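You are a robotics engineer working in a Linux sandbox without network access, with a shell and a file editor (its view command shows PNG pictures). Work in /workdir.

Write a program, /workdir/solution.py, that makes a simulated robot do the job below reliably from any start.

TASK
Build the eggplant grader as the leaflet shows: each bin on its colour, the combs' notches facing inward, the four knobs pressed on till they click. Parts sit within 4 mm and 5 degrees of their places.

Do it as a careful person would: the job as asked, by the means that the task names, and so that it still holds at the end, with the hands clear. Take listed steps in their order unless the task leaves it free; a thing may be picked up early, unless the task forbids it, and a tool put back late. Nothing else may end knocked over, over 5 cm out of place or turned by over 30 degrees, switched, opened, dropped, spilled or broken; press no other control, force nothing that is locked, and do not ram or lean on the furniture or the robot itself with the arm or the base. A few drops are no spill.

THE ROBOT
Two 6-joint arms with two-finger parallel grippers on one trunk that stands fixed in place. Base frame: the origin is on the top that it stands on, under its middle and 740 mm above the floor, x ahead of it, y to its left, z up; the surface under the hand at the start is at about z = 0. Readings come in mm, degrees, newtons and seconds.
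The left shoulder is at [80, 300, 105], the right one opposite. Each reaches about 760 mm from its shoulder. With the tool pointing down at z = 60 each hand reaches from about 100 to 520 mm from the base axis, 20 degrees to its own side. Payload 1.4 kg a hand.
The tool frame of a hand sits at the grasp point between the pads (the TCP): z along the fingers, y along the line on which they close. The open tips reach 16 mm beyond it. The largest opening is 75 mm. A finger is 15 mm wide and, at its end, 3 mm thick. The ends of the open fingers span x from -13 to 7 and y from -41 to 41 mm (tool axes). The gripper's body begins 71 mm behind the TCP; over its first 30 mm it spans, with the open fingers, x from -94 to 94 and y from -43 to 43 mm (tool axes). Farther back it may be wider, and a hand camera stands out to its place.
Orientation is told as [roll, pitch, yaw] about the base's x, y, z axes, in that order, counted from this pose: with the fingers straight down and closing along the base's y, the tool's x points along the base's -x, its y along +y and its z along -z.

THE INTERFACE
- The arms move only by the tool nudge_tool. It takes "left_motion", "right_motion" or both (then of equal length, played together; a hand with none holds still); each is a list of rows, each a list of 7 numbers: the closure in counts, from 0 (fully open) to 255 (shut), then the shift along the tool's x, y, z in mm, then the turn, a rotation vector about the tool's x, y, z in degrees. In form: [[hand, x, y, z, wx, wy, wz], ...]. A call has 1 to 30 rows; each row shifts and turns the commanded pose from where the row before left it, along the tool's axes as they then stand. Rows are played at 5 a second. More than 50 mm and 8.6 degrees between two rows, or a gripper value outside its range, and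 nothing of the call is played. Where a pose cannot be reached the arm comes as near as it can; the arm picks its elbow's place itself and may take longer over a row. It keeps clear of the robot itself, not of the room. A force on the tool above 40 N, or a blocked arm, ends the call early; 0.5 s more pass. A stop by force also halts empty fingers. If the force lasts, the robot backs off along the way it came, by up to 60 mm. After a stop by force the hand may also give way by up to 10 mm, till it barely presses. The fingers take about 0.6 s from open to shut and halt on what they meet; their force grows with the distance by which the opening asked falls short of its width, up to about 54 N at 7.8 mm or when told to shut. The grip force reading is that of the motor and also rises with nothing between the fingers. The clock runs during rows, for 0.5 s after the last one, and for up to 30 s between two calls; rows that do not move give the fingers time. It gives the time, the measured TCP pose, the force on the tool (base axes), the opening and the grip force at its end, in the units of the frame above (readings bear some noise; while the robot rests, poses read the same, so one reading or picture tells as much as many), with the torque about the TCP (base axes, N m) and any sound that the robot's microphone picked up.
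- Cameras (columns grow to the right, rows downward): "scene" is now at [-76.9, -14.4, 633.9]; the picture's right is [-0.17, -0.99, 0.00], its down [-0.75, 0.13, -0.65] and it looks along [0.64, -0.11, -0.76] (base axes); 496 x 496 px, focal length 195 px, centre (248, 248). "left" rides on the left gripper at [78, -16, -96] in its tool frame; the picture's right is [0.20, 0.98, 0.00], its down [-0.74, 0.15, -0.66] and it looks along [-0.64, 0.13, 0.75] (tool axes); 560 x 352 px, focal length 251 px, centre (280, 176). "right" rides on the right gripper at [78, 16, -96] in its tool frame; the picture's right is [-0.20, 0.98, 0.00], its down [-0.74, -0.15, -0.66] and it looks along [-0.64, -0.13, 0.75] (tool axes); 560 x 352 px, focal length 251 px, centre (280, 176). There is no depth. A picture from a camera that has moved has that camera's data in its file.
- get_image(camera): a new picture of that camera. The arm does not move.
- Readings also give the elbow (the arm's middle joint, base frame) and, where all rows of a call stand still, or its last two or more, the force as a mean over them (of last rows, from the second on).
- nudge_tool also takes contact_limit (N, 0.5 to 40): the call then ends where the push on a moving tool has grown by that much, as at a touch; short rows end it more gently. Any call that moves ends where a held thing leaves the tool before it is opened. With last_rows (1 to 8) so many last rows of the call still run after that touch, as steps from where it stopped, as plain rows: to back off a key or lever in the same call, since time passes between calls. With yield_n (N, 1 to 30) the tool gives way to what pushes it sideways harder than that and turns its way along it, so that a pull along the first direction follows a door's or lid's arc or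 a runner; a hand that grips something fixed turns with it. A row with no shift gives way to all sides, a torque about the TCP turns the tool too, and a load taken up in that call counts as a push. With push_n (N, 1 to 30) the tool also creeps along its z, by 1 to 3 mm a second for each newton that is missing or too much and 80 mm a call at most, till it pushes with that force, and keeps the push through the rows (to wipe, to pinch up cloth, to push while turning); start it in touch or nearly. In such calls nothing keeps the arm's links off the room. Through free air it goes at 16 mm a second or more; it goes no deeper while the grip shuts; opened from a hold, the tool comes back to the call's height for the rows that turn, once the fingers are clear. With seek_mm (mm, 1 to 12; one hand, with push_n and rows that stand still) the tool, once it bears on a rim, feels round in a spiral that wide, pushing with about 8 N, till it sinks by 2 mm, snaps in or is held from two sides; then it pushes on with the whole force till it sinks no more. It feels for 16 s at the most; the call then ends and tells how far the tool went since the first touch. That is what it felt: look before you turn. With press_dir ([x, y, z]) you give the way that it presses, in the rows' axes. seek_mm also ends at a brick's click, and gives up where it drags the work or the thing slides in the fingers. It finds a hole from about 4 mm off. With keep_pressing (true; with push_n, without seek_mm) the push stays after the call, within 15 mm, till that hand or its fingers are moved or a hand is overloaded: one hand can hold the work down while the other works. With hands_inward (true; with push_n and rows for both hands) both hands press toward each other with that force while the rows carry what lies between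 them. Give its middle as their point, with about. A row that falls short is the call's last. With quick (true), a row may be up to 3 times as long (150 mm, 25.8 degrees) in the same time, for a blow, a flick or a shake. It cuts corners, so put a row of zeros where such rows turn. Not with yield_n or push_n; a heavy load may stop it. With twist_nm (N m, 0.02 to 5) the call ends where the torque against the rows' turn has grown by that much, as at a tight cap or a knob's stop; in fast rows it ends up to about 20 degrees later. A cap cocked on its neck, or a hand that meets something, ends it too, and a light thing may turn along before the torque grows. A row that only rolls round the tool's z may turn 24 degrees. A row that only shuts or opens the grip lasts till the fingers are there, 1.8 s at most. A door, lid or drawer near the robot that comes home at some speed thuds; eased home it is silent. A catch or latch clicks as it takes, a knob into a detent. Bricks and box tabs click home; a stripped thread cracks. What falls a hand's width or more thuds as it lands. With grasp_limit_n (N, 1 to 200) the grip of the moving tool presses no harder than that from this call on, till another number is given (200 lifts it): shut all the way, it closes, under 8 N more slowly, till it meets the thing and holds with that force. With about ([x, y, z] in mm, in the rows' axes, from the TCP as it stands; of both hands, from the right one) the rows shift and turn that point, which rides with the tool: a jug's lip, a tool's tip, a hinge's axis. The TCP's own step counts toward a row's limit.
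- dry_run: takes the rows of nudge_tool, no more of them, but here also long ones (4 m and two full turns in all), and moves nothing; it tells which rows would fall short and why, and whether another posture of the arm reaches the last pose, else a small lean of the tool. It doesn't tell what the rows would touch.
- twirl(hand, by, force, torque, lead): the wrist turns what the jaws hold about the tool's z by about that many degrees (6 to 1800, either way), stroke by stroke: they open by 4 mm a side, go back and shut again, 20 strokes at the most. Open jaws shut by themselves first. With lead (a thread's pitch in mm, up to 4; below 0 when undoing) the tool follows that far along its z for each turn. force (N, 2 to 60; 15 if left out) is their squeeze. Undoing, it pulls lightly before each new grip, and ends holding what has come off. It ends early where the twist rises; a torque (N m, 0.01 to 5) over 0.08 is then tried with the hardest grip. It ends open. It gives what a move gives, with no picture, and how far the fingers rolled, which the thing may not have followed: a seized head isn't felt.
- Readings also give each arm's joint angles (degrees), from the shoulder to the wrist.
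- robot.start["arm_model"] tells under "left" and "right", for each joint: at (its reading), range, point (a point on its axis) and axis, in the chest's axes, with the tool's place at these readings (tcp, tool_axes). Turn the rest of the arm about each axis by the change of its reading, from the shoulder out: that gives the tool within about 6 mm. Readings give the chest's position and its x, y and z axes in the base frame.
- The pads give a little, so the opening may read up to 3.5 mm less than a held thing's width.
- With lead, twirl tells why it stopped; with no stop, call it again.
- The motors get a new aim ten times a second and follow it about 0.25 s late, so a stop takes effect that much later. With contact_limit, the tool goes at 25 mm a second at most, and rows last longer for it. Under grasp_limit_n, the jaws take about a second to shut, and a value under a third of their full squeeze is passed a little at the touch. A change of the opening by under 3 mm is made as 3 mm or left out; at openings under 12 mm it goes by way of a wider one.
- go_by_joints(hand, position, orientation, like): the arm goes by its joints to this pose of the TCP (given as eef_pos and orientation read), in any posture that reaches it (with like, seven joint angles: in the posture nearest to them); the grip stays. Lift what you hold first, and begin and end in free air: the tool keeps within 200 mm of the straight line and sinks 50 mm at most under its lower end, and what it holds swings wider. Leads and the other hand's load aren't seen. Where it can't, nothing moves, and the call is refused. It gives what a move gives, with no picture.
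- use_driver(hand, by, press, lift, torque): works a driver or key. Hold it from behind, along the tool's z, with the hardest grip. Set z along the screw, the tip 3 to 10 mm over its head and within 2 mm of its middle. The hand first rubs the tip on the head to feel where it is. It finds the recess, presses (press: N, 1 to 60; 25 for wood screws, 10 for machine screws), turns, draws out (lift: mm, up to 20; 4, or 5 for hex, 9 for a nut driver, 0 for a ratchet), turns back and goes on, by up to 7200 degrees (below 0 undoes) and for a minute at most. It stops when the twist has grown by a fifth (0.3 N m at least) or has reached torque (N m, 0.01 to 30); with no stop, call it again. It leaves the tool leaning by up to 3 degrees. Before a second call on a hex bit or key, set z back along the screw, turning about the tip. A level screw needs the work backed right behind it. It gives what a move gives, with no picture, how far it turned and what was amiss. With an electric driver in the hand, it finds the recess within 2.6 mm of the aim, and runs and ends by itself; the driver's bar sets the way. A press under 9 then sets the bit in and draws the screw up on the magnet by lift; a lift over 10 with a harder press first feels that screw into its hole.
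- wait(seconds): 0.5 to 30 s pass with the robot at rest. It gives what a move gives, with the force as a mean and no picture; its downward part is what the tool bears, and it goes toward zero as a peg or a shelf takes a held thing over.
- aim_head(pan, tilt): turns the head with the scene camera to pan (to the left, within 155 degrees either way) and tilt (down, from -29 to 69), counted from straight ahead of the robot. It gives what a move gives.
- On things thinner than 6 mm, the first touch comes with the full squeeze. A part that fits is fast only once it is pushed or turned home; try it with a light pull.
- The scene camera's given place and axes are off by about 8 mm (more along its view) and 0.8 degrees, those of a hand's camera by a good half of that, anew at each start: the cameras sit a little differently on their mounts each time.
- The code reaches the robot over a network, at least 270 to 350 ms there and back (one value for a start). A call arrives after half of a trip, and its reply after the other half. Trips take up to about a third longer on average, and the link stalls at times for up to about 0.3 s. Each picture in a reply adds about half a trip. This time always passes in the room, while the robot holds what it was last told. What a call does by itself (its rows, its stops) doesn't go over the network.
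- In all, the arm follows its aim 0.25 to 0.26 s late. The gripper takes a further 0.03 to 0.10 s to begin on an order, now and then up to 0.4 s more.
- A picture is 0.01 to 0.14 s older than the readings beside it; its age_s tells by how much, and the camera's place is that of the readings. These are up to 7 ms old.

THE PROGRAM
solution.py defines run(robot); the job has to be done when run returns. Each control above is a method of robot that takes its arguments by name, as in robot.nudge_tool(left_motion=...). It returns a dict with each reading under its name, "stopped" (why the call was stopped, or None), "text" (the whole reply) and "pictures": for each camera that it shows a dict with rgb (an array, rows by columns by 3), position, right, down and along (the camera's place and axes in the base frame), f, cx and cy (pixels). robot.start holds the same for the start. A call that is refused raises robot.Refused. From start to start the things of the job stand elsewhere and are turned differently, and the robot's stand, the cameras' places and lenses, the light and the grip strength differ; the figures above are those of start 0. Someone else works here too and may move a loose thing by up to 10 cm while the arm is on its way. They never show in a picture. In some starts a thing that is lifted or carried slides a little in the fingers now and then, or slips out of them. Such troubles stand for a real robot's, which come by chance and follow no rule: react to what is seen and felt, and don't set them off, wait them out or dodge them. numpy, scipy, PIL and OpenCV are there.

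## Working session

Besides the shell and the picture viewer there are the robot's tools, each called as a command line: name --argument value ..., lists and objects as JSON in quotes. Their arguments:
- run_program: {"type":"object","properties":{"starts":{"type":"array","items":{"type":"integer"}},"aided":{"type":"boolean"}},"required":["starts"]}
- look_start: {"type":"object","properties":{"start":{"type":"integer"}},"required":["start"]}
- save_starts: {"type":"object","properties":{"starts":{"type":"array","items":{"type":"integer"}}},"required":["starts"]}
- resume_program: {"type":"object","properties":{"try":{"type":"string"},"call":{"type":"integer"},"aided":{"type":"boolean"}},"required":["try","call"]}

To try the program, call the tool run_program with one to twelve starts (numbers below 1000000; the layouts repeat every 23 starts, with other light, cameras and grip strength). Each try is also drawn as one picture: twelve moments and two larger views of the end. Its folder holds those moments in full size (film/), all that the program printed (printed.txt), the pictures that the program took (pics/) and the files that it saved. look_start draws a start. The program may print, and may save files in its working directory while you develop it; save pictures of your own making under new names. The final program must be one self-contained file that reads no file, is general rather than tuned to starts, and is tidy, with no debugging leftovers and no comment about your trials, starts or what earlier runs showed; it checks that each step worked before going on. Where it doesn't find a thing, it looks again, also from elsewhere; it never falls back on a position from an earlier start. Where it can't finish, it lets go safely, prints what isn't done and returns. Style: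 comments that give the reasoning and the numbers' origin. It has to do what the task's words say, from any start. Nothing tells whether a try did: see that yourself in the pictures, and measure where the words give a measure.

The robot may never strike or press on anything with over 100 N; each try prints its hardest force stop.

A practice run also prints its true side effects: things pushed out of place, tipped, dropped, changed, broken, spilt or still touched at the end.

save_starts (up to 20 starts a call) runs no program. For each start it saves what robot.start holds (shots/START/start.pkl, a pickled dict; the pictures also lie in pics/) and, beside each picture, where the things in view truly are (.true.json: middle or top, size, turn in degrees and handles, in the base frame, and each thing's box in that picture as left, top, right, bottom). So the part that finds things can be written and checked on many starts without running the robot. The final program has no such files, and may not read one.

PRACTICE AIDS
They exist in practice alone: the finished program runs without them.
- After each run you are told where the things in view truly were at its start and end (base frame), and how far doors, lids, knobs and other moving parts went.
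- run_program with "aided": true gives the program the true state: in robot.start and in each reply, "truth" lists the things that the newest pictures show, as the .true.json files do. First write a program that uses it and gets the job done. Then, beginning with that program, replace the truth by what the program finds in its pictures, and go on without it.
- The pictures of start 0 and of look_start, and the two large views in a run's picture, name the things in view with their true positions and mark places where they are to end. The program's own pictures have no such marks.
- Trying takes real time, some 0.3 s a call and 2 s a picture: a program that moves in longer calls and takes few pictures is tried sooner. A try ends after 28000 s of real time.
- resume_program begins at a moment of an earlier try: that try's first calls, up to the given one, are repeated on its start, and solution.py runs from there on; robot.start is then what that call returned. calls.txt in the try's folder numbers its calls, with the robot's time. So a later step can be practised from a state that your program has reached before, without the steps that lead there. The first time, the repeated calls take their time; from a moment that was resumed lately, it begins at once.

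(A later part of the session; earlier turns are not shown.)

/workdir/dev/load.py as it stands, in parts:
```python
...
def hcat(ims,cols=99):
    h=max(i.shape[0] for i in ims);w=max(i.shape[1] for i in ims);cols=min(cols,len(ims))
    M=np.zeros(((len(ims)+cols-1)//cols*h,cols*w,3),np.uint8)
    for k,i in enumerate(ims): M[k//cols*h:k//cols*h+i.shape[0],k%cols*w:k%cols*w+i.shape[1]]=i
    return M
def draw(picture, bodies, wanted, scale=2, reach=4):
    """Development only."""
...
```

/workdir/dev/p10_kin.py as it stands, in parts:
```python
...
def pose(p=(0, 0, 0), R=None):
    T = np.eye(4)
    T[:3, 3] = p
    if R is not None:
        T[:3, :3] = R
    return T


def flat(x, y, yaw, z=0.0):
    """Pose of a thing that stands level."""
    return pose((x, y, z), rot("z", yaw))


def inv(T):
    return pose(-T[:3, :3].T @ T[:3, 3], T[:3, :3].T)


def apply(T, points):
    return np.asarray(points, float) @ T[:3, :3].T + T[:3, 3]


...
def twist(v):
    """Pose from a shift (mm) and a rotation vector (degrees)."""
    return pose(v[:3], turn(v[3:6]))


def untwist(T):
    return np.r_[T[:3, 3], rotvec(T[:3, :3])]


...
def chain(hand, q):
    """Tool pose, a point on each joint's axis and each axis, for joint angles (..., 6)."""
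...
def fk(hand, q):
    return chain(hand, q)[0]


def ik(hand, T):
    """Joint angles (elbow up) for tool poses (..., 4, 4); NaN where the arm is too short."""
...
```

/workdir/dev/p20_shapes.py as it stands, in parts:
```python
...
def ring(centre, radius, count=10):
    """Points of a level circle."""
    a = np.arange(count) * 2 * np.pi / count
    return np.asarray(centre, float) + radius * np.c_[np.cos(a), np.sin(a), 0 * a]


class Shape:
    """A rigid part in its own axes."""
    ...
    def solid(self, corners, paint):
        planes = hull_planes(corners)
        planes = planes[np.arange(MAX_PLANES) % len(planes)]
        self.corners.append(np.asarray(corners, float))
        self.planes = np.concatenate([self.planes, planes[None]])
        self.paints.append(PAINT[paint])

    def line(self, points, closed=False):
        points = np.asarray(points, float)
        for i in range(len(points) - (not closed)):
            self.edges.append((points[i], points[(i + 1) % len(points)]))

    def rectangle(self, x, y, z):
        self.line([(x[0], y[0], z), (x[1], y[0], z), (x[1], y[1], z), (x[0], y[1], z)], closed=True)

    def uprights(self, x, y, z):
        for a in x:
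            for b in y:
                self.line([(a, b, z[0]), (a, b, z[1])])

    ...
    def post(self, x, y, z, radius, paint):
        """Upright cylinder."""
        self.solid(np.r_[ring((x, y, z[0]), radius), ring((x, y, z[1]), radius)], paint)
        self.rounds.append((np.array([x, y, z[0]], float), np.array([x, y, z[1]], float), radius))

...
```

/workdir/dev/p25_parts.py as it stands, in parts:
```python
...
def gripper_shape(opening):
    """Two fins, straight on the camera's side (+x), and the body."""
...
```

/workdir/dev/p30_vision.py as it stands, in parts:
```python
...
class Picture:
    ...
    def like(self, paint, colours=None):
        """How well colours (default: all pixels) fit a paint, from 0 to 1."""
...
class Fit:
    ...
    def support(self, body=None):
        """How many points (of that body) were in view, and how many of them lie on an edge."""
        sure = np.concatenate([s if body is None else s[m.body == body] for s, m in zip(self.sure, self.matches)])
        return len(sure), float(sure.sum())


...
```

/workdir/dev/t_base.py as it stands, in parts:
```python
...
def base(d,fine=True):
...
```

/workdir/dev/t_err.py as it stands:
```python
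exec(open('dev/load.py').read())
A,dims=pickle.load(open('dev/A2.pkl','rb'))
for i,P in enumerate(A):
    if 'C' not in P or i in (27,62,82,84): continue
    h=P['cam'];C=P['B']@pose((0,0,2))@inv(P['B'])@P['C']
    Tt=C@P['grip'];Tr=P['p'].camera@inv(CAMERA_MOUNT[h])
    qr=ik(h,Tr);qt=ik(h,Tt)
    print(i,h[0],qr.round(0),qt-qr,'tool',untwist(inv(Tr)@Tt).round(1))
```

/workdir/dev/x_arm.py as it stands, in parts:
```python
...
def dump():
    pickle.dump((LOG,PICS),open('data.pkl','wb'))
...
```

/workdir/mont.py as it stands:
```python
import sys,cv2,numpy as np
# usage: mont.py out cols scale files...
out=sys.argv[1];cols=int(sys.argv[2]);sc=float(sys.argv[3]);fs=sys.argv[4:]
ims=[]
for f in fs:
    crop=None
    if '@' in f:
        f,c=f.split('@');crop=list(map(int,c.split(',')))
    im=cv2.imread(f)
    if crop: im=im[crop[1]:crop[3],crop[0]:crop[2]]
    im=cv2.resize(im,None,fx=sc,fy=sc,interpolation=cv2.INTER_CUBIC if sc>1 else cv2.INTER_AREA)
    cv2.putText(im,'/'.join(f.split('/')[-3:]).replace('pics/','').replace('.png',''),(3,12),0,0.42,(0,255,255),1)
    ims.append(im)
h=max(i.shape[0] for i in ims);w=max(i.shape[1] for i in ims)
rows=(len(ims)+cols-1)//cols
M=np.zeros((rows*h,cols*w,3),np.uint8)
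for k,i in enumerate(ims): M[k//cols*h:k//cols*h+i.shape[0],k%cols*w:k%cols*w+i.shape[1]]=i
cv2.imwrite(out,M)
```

```bash
cd /workdir
cat > dev/t_err2.py <<'E'
exec(open('dev/load.py').read())
A,dims=pickle.load(open('dev/A2.pkl','rb'))
for run in ['005_start0','007_start9']:
  G=[P for i,P in enumerate(A) if 'C' in P and i not in (27,62,82,84,16) and P['cam']=='right' and P['run']==run]
  D=[]
  for P in G:
    Tt=P['B']@pose((0,0,2))@inv(P['B'])@P['C']@P['grip'];Tr=P['p'].camera@inv(CAMERA_MOUNT['right']);D.append((ik('right',Tr),Tt))
  def mom(q):
    T,pts,ax=chain('right',q)
    com=[(pts[1]+pts[2])/2,(pts[2]+pts[3])/2,pts[3],apply(T,(-44,0,-110))];m=[1.4,1.0,.5,.9];first=[1,2,3,5]
    return np.array([sum(mm*np.cross(c-pts[j],[0,0,-9.81e-3])@ax[j] for c,mm,f in zip(com,m,first) if j<=f) for j in range(6)])
  M=[mom(q) for q,_ in D]
  for name,sig in [('joints',[2]*6+[1e-3]*6+[1e-3]*6),('tool',[1e-3]*6+[5]*3+[3]*3+[1e-3]*6),('j+t',[2]*6+[5]*3+[3]*3+[1e-3]*6),('j+sag',[2]*6+[1e-3]*6+[.5]*6),('t+sag',[1e-3]*6+[5]*3+[3]*3+[.5]*6),('all',[2]*6+[5]*3+[3]*3+[.5]*6)]:
    sig=np.array(sig+[.5,.5,.3])
    def res(x,raw=False):
        B=G[0]['B'];W=B@flat(*x[18:21])@inv(B)
        r=np.array([untwist(inv(fk('right',q+x[:6]+x[12:18]*m)@twist(x[6:12]))@W@T) for (q,T),m in zip(D,M)])
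        return r if raw else np.r_[(r/[.7,.7,.7,.2,.2,.2]).ravel(),x/sig]
    s=least_squares(res,np.zeros(21),x_scale=sig);print(run,name,res(s.x,True).std(0),s.x.round(2)[sig>.01])
E
python3 dev/t_err2.py
```

```text
005_start0 joints [0.72 0.77 0.96 0.35 0.31 0.12] [ 0.53 -0.3   0.41 -0.15  1.77  3.81 -0.11  0.6   0.5 ]
005_start0 tool [0.95 0.87 1.09 0.48 0.95 0.13] [ 0.73  1.91  0.45  1.44 -0.41  3.2  -1.86  0.43  0.59]
005_start0 j+t [0.75 0.65 0.85 0.33 0.27 0.12] [ 0.37 -0.11  0.93 -0.87  1.47  1.3   0.87  1.73 -3.27  0.39 -0.11  2.44 -0.19  0.65  0.42]
005_start0 j+sag [0.51 0.75 0.69 0.35 0.3  0.12] [ 0.51 -1.03 -0.98 -0.2   1.77  3.9  -0.    0.08  0.35  0.32 -0.08 -0.    0.23  0.    0.39]
005_start0 t+sag [0.73 0.76 1.04 0.47 0.94 0.13] [ 0.64  1.8   0.31  1.45 -0.46  3.29  0.    0.01 -0.01  1.07  0.69  0.   -1.8   0.61  0.5 ]
005_start0 all [0.5  0.64 0.67 0.33 0.25 0.12] [ 0.38 -0.82 -0.64 -0.8   1.47  1.33  0.53  1.71 -2.51  0.42 -0.05  2.51  0.    0.07  0.36  0.37  0.03 -0.    0.06  0.19  0.33]
007_start9 joints [1.58 1.22 2.27 0.44 0.4  0.32] [-0.5  -0.44  0.75 -0.74 -0.    3.61  2.   -0.84 -0.43]
007_start9 tool [1.48 1.15 2.34 0.44 0.46 0.35] [-0.24  2.37  1.13 -0.22 -0.45  3.58  3.35  1.16 -0.  ]
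007_start9 j+t [1.47 1.16 2.13 0.38 0.49 0.33] [-0.6  -0.26  0.54 -0.54 -0.2   1.21  0.28  1.39  0.45 -0.01 -0.45  2.34  2.08 -0.84 -0.51]
007_start9 j+sag [1.39 1.   2.16 0.37 0.4  0.31] [-0.54 -0.97 -1.22 -0.69 -0.07  3.62 -0.    0.06  0.49  0.75  0.45  0.    1.58 -0.6  -0.45]
007_start9 t+sag [1.18 1.08 2.35 0.32 0.41 0.34] [ 0.05  2.6   0.75 -0.22 -0.38  3.59  0.    0.01  0.01  1.36  0.17  0.    3.58  0.82  0.03]
007_start9 all [1.37 0.84 2.07 0.27 0.48 0.32] [-0.67 -0.88 -1.28 -0.34 -0.2   1.22  0.28  1.86  0.88 -0.07 -0.42  2.24 -0.    0.07  0.43  0.8   0.32  0.    1.68 -0.64 -0.47]
```

```bash
cd /workdir
P=runs/007_start9/pics; python3 mont.py v/a.png 3 1.1 $P/{059,062,066,068,072,075,079,086,095}_left.png $P/{122,132,138}_*.png
```

```text
(no output)
```

View /workdir/v/a.png

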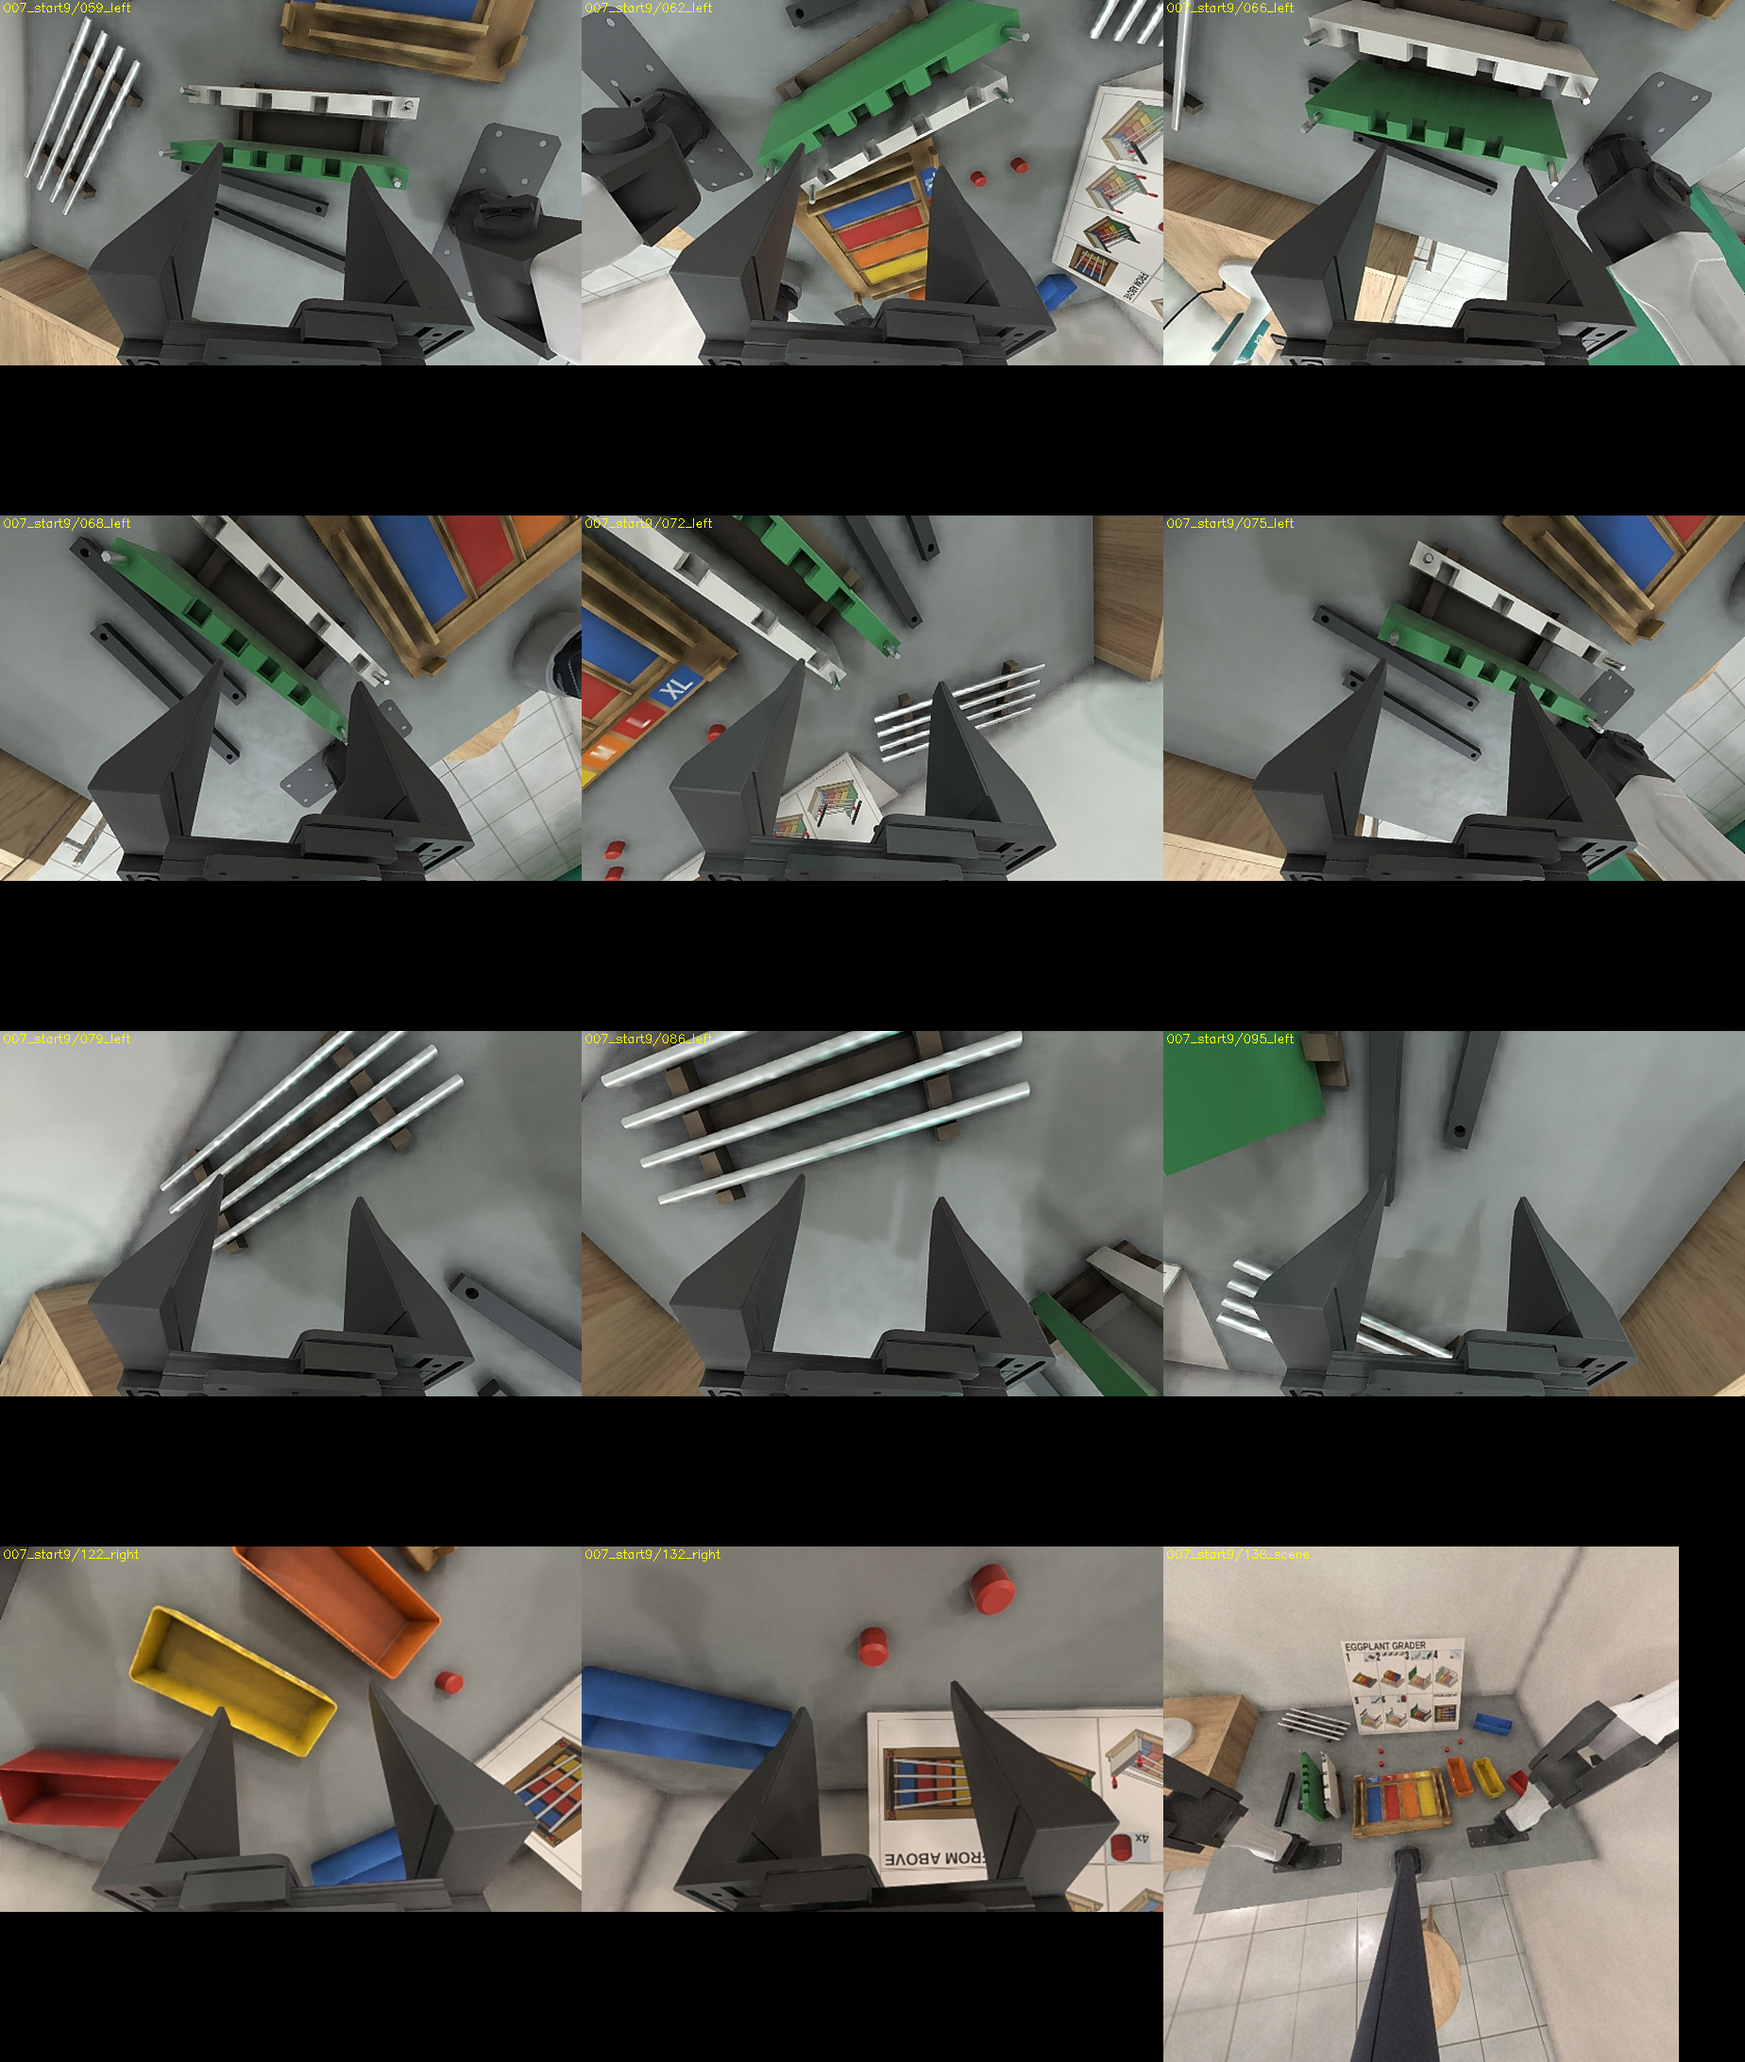

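```bash
cd /workdir
cat > dev/t_parts.py <<'E'
exec(open('dev/t_base.py').read().split("if __name__")[0])
A,bd=pickle.load(open('dev/A2.pkl','rb'))
def comb(d,k,paint):
    S=Shape();H=d[k+'H'];w=d['pw']/2;b=d['pb'];z=H-d['ph'];L=d['L'];t=d['t']
    ys=[-d[k+'2'],-d[k+'1'],d[k+'1'],d[k+'2']]
    S.box((-t,t),(-L,L),(0,z),paint);S.box((-t,b),(-L,L),(z,H),paint)
    cuts=[-L]+[y+s*w for y in ys for s in(-1,1)]+[L]
    for i in range(0,10,2):
        S.box((b,t),cuts[i:i+2],(z,H),paint);S.line([(t,cuts[i],H),(t,cuts[i+1],H)])
    S.line([(t,-L,H),(-t,-L,H),(-t,L,H),(t,L,H)]);S.uprights((-t,t),(-L,L),(0,H));S.rectangle((-t,t),(-L,L),0)
    for y in ys:
        S.line([(t,y-w,H),(b,y-w,H),(b,y+w,H),(t,y+w,H)]);S.line([(t,y-w,H),(t,y-w,z),(t,y+w,z),(t,y+w,H)])
    for s in(-1,1):
        S.post(0,s*d['py'],(H,H+d['pl']),d['pr'],'steel');S.line(ring((0,s*d['py'],H+d['pl']),d['pr']*.7,6),True)
    return S
def keeper(d):
    S=Shape();w=d['kw'];L=d['kL'];S.box((-w,w),(-L,L),(0,d['kh']),'black')
    S.rectangle((-w,w),(-L,L),0);S.rectangle((-w,w),(-L,L),d['kh']);S.uprights((-w,w),(-L,L),(0,d['kh']))
    for s in(-1,1):
        c=(0,s*d['hy'],d['kh']);S.solid(np.r_[ring(c,d['hr']),ring(c,d['hr'])+[0,0,.1]],'robot');S.line(ring(c,d['hr'],10),True)
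    return S
def rod(d):
    S=Shape();r=d['rr'];L=d['rL'];c=ring((0,0,0),r)
    S.solid([(x,p[0],p[1]) for p in c for x in(-L,L)],'steel');S.rounds.append((np.array([-L,0,0.]),np.array([L,0,0.]),r))
    for x in(-L,L): S.line([(x,p[0]*.9,p[1]*.9) for p in ring((0,0,0),r,8)],True)
    return S
def rack(d):
    S=Shape()
    for s in(-1,1):
        xs=(s*(d['ax']-d['aw']),s*(d['ax']+d['aw']));S.box(xs,(-d['al'],d['al']),(0,13),'brown')
        for i in range(5):
            y=(i-2)*d['ap'];ys=(y-d['ag'],y+d['ag']);S.box(xs,ys,(13,d['ah']),'brown');S.rectangle(xs,ys,d['ah'])
    S.box((-d['ax'],d['ax']),(-d['ak'],d['ak']),(0,4),'brown')
    return S
def holder(d):
    S=Shape();S.box((-50,50),(-d['ol'],d['ol']),(0,8),'brown');S.rectangle((-50,50),(-d['ol'],d['ol']),8)
    for s in(-1,1):
        ys=(s*d['o0'],s*d['o1'])
        for xs in[(-d['o3'],-d['o2']),(-d['o4'],d['o4']),(d['o2'],d['o3'])]:
            S.box(xs,ys,(8,22),'brown');S.rectangle(xs,ys,22)
    return S
def binS(d,paint):
    S=Shape();a,b,c,e,H,t=d['bw'],d['bl'],d['bw0'],d['bl0'],d['bH'],d['bt'];r=5
    S.box((-c,c),(-e,e),(0,2),paint)
    for s in(-1,1):
        S.solid([(s*(x-k),q*y,z) for x,y,z in[(a,b-2,H),(c,e-2,0)] for k in(0,t) for q in(-1,1)],paint)
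        S.solid([(q*x,s*(y-k),z) for x,y,z in[(a-2,b,H),(c-2,e,0)] for k in(0,t) for q in(-1,1)],paint)
        for x,y,z in[(a,b,H),(c,e,0),(a-t,b-t,H)]:
            S.line([(s*x,-y+r,z),(s*x,y-r,z)]);S.line([(-x+r,s*y,z),(x-r,s*y,z)])
    return S
def knob(d):
    S=Shape();S.post(0,0,(0,d['nh']),d['nr'],'red');S.line(ring((0,0,0),d['nr']*1.02,12),True);S.line(ring((0,0,d['nh']),d['nr']*1.02,12),True);return S
dims=dict(tH=101,sH=77,t1=14,t2=42,s1=26,s2=78,pw=14,pb=-4,ph=12,L=104,t=8,py=94,pl=27,pr=3,kw=8,kL=104,kh=14,hy=94,hr=4,rr=5,rL=143,ax=86,aw=6,al=70,ap=31,ag=8,ah=18,ak=15,ol=90,o0=62,o1=76,o2=36,o3=46,o4=18,bw=28,bl=75.5,bw0=25,bl0=72.5,bH=40,bt=1.5,nr=9.5,nh=16)
Bs=base(bd)
def shapes(d): return [Bs,comb(d,'t','green'),comb(d,'s','white'),holder(d),keeper(d),keeper(d),rack(d)]+[rod(d)]*4+[binS(d,'yellow'),binS(d,'orange'),knob(d),knob(d)]
O=[flat(216,4,91,2),flat(273,282,-81,8),flat(280,229,99,8),flat(276,256,-81),flat(330,343,-90),flat(276,400,86),flat(616,331.5,65)]+[flat(x,y,65,18) for x,y in[(574,351),(602,338),(630,325),(658,312)]]+[flat(266,-319,-82),flat(282,-214,-87),flat(460,-264,0),flat(410,-200,0)]
if len(sys.argv)>1:
    idx=list(range(59,71))+[81,83,85]
    D=shapes(dims);rng=np.random.default_rng(0);out=[]
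    for i in idx:
        P=A[i];h=P['cam'];q=ik(h,P['p'].camera@inv(CAMERA_MOUNT[h]))
        C=fk(h,q+([2.3,4.3,-3.3,5,-.9,1.9] if h=='left' else [-.5,-.44,.75,-.74,0,3.6]))@inv(P['grip'])
        best=None
        for t in range(6):
            F=Fit([(P['p'],D+[gripper_shape(75.)],[0,1,2,4,5,7,8,9,10,11,12,13])],lambda x:[[inv(C@twist(x))@o for o in O]+[P['grip']]],rng.normal(size=6)*[3,3,3,1,1,1]*(t>0),lambda x:x/[6,6,6,2,2,2],WIDE)
            if best is None or F.support()[1]>best.support()[1]: best=F
        print(i,best.support(),best.x);P['C']=C@twist(best.x)
    pickle.dump((A,bd),open('dev/A3.pkl','wb'))
    dr=lambda i:draw(A[i]['p'],[(s,inv(A[i]['C'])@o) for s,o in zip(D,O)]+[(gripper_shape(75.),A[i]['grip'])],range(1,14),3)
    cv2.imwrite('v/a.png',hcat([dr(61)[0:480,400:1400],dr(68)[0:480,0:1000]]))
E
time python3 dev/t_parts.py go
```

```text
59 (1027, 833.7577296903756) [  1.74 -20.63   3.22   1.02   0.05   0.67]
60 (711, 593.1475464594425) [ -1.18 -10.21   6.81  -0.66   0.16   0.2 ]
61 (602, 500.96782442003206) [  4.44 -12.4    0.84   0.35  -0.8   -0.24]
62 (922, 775.1588521119772) [  6.38 -19.05   3.49  -0.35   0.28   0.61]
63 (1045, 857.4025839445953) [-4.41  3.24 -1.79 -0.76  0.12  0.04]
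64 (769, 639.8651599454759) [  4.38 -20.62  -6.53  -0.6    0.55   0.64]
65 (578, 369.56000541668686) [-20.89 -38.57 -16.37  -4.22   2.62   1.64]
66 (559, 360.34367684586255) [  4.36 -15.3   10.21   2.74   0.19   0.47]
67 (545, 349.47219393550085) [-10.38   4.04   1.12   4.62   2.53   0.05]
68 (558, 348.28159971560365) [ -7.51 -17.75 -12.64  -0.48   0.51   1.23]
69 (328, 240.3124730246973) [-11.92  -8.46  -9.22   3.41   0.31   0.84]
70 (666, 566.0393689529868) [ 0.97 10.26 11.1  -0.5   0.4   0.31]
81 (383, 272.0587866969195) [ 2.24 -0.53 -1.83 -1.01  0.58  0.01]
83 (343, 270.37831692539856) [-1.61  2.38  0.3   0.24  0.17 -0.25]
85 (24, 22.186721212089985) [ 0.23  1.48 -2.82  0.21  0.39  0.51]
real	0m12.194s
user	0m12.005s
sys	0m0.998s
```

View /workdir/v/a.png

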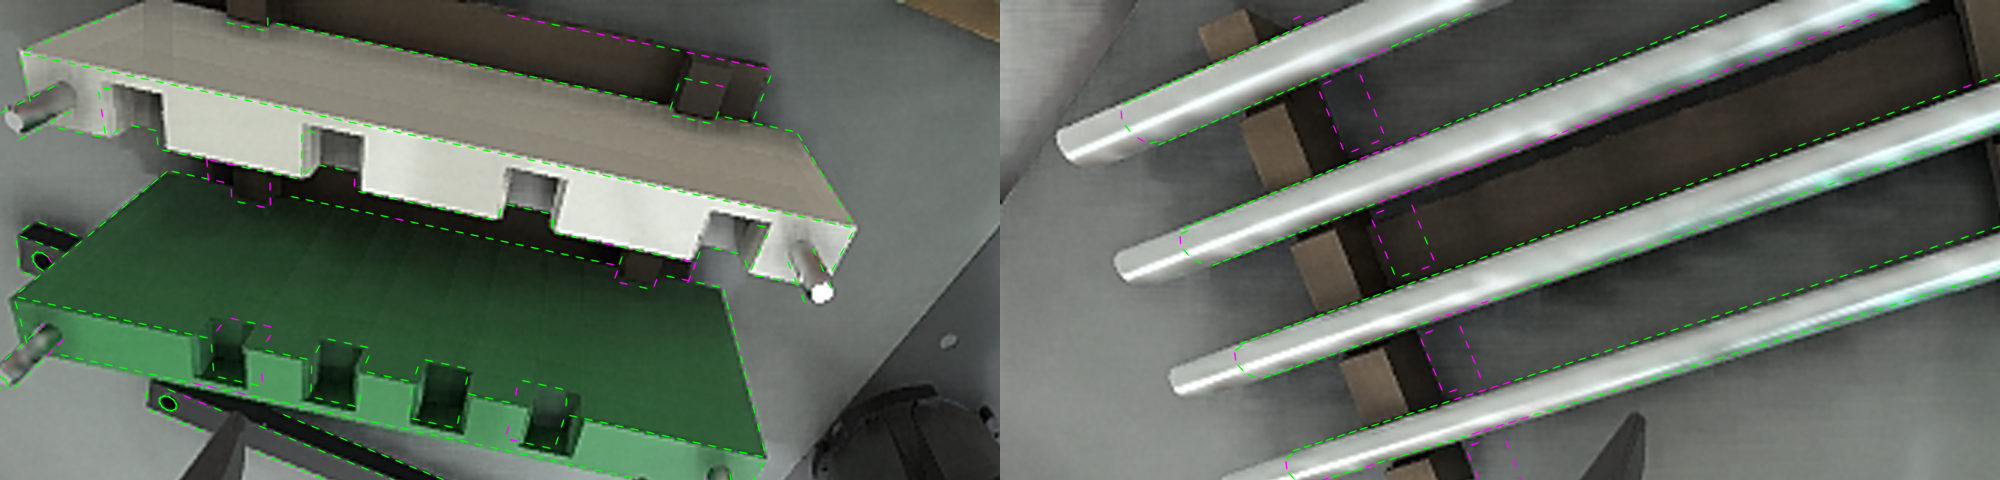

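```bash
cd /workdir && ls -la . dev runs && wc -l dev/*.py
```

```text
.:
total 64
drwxr-xr-x  8 agent agent  4096 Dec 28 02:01 .
drwxr-xr-x 22 root  root   4096 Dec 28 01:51 ..
drwxr-xr-x  2 agent agent  4096 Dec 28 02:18 dev
-rw-r--r--  1 agent agent   798 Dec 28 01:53 mont.py
drwxr-xr-x  2 agent agent  4096 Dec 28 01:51 pics
drwxr-xr-x  7 agent agent  4096 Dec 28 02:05 runs
drwxr-xr-x 25 agent agent  4096 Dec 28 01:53 shots
-rw-r--r--  1 agent agent   662 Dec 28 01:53 showtruth.py
-rw-r--r--  1 agent agent   943 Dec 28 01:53 showtruth2.py
-rw-r--r--  1 agent agent 12162 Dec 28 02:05 solution.py
drwxr-xr-x  3 agent agent  4096 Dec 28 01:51 start0
drwxr-xr-x  2 agent agent  4096 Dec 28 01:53 v

dev:
total 754116
drwxr-xr-x 2 agent agent      4096 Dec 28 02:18 .
drwxr-xr-x 8 agent agent      4096 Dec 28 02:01 ..
-rw-r--r-- 1 agent agent 257365387 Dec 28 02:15 A.pkl
-rw-r--r-- 1 agent agent 257365793 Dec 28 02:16 A2.pkl
-rw-r--r-- 1 agent agent 257367813 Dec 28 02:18 A3.pkl
-rw-r--r-- 1 agent agent      3913 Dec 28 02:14 load.py
-rw-r--r-- 1 agent agent      6508 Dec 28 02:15 p10_kin.py
-rw-r--r-- 1 agent agent      4406 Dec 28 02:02 p20_shapes.py
-rw-r--r-- 1 agent agent      1635 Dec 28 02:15 p25_parts.py
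-rw-r--r-- 1 agent agent     11736 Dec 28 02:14 p30_vision.py
-rw-r--r-- 1 agent agent      3345 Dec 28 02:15 t_base.py
-rw-r--r-- 1 agent agent      1165 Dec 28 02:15 t_base2.py
-rw-r--r-- 1 agent agent      1354 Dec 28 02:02 t_col.py
-rw-r--r-- 1 agent agent       368 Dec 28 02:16 t_err.py
-rw-r--r-- 1 agent agent      1322 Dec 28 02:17 t_err2.py
-rw-r--r-- 1 agent agent      2567 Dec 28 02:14 t_finger.py
-rw-r--r-- 1 agent agent       976 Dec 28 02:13 t_grip.py
-rw-r--r-- 1 agent agent      1015 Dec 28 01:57 t_kin0.py
-rw-r--r-- 1 agent agent       939 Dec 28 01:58 t_kin1.py
-rw-r--r-- 1 agent agent      4531 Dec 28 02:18 t_parts.py
-rw-r--r-- 1 agent agent       953 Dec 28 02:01 t_rect.py
-rw-r--r-- 1 agent agent      3270 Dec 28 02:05 x_arm.py
-rw-r--r-- 1 agent agent      1353 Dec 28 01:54 x_base.py

runs:
total 28
drwxr-xr-x 7 agent agent 4096 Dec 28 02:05 .
drwxr-xr-x 8 agent agent 4096 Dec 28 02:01 ..
drwxr-xr-x 3 agent agent 4096 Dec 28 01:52 002_start1
drwxr-xr-x 4 agent agent 4096 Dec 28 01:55 004_start0
drwxr-xr-x 4 agent agent 4096 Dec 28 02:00 005_start0
drwxr-xr-x 4 agent agent 4096 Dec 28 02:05 006_start9
drwxr-xr-x 4 agent agent 4096 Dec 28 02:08 007_start9
   63 dev/load.py
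  188 dev/p10_kin.py
  109 dev/p20_shapes.py
   31 dev/p25_parts.py
  226 dev/p30_vision.py
   57 dev/t_base.py
   18 dev/t_base2.py
   22 dev/t_col.py
    8 dev/t_err.py
   19 dev/t_err2.py
   46 dev/t_finger.py
   17 dev/t_grip.py
   21 dev/t_kin0.py
   19 dev/t_kin1.py
   70 dev/t_parts.py
   21 dev/t_rect.py
   55 dev/x_arm.py
   27 dev/x_base.py
 1017 total
```

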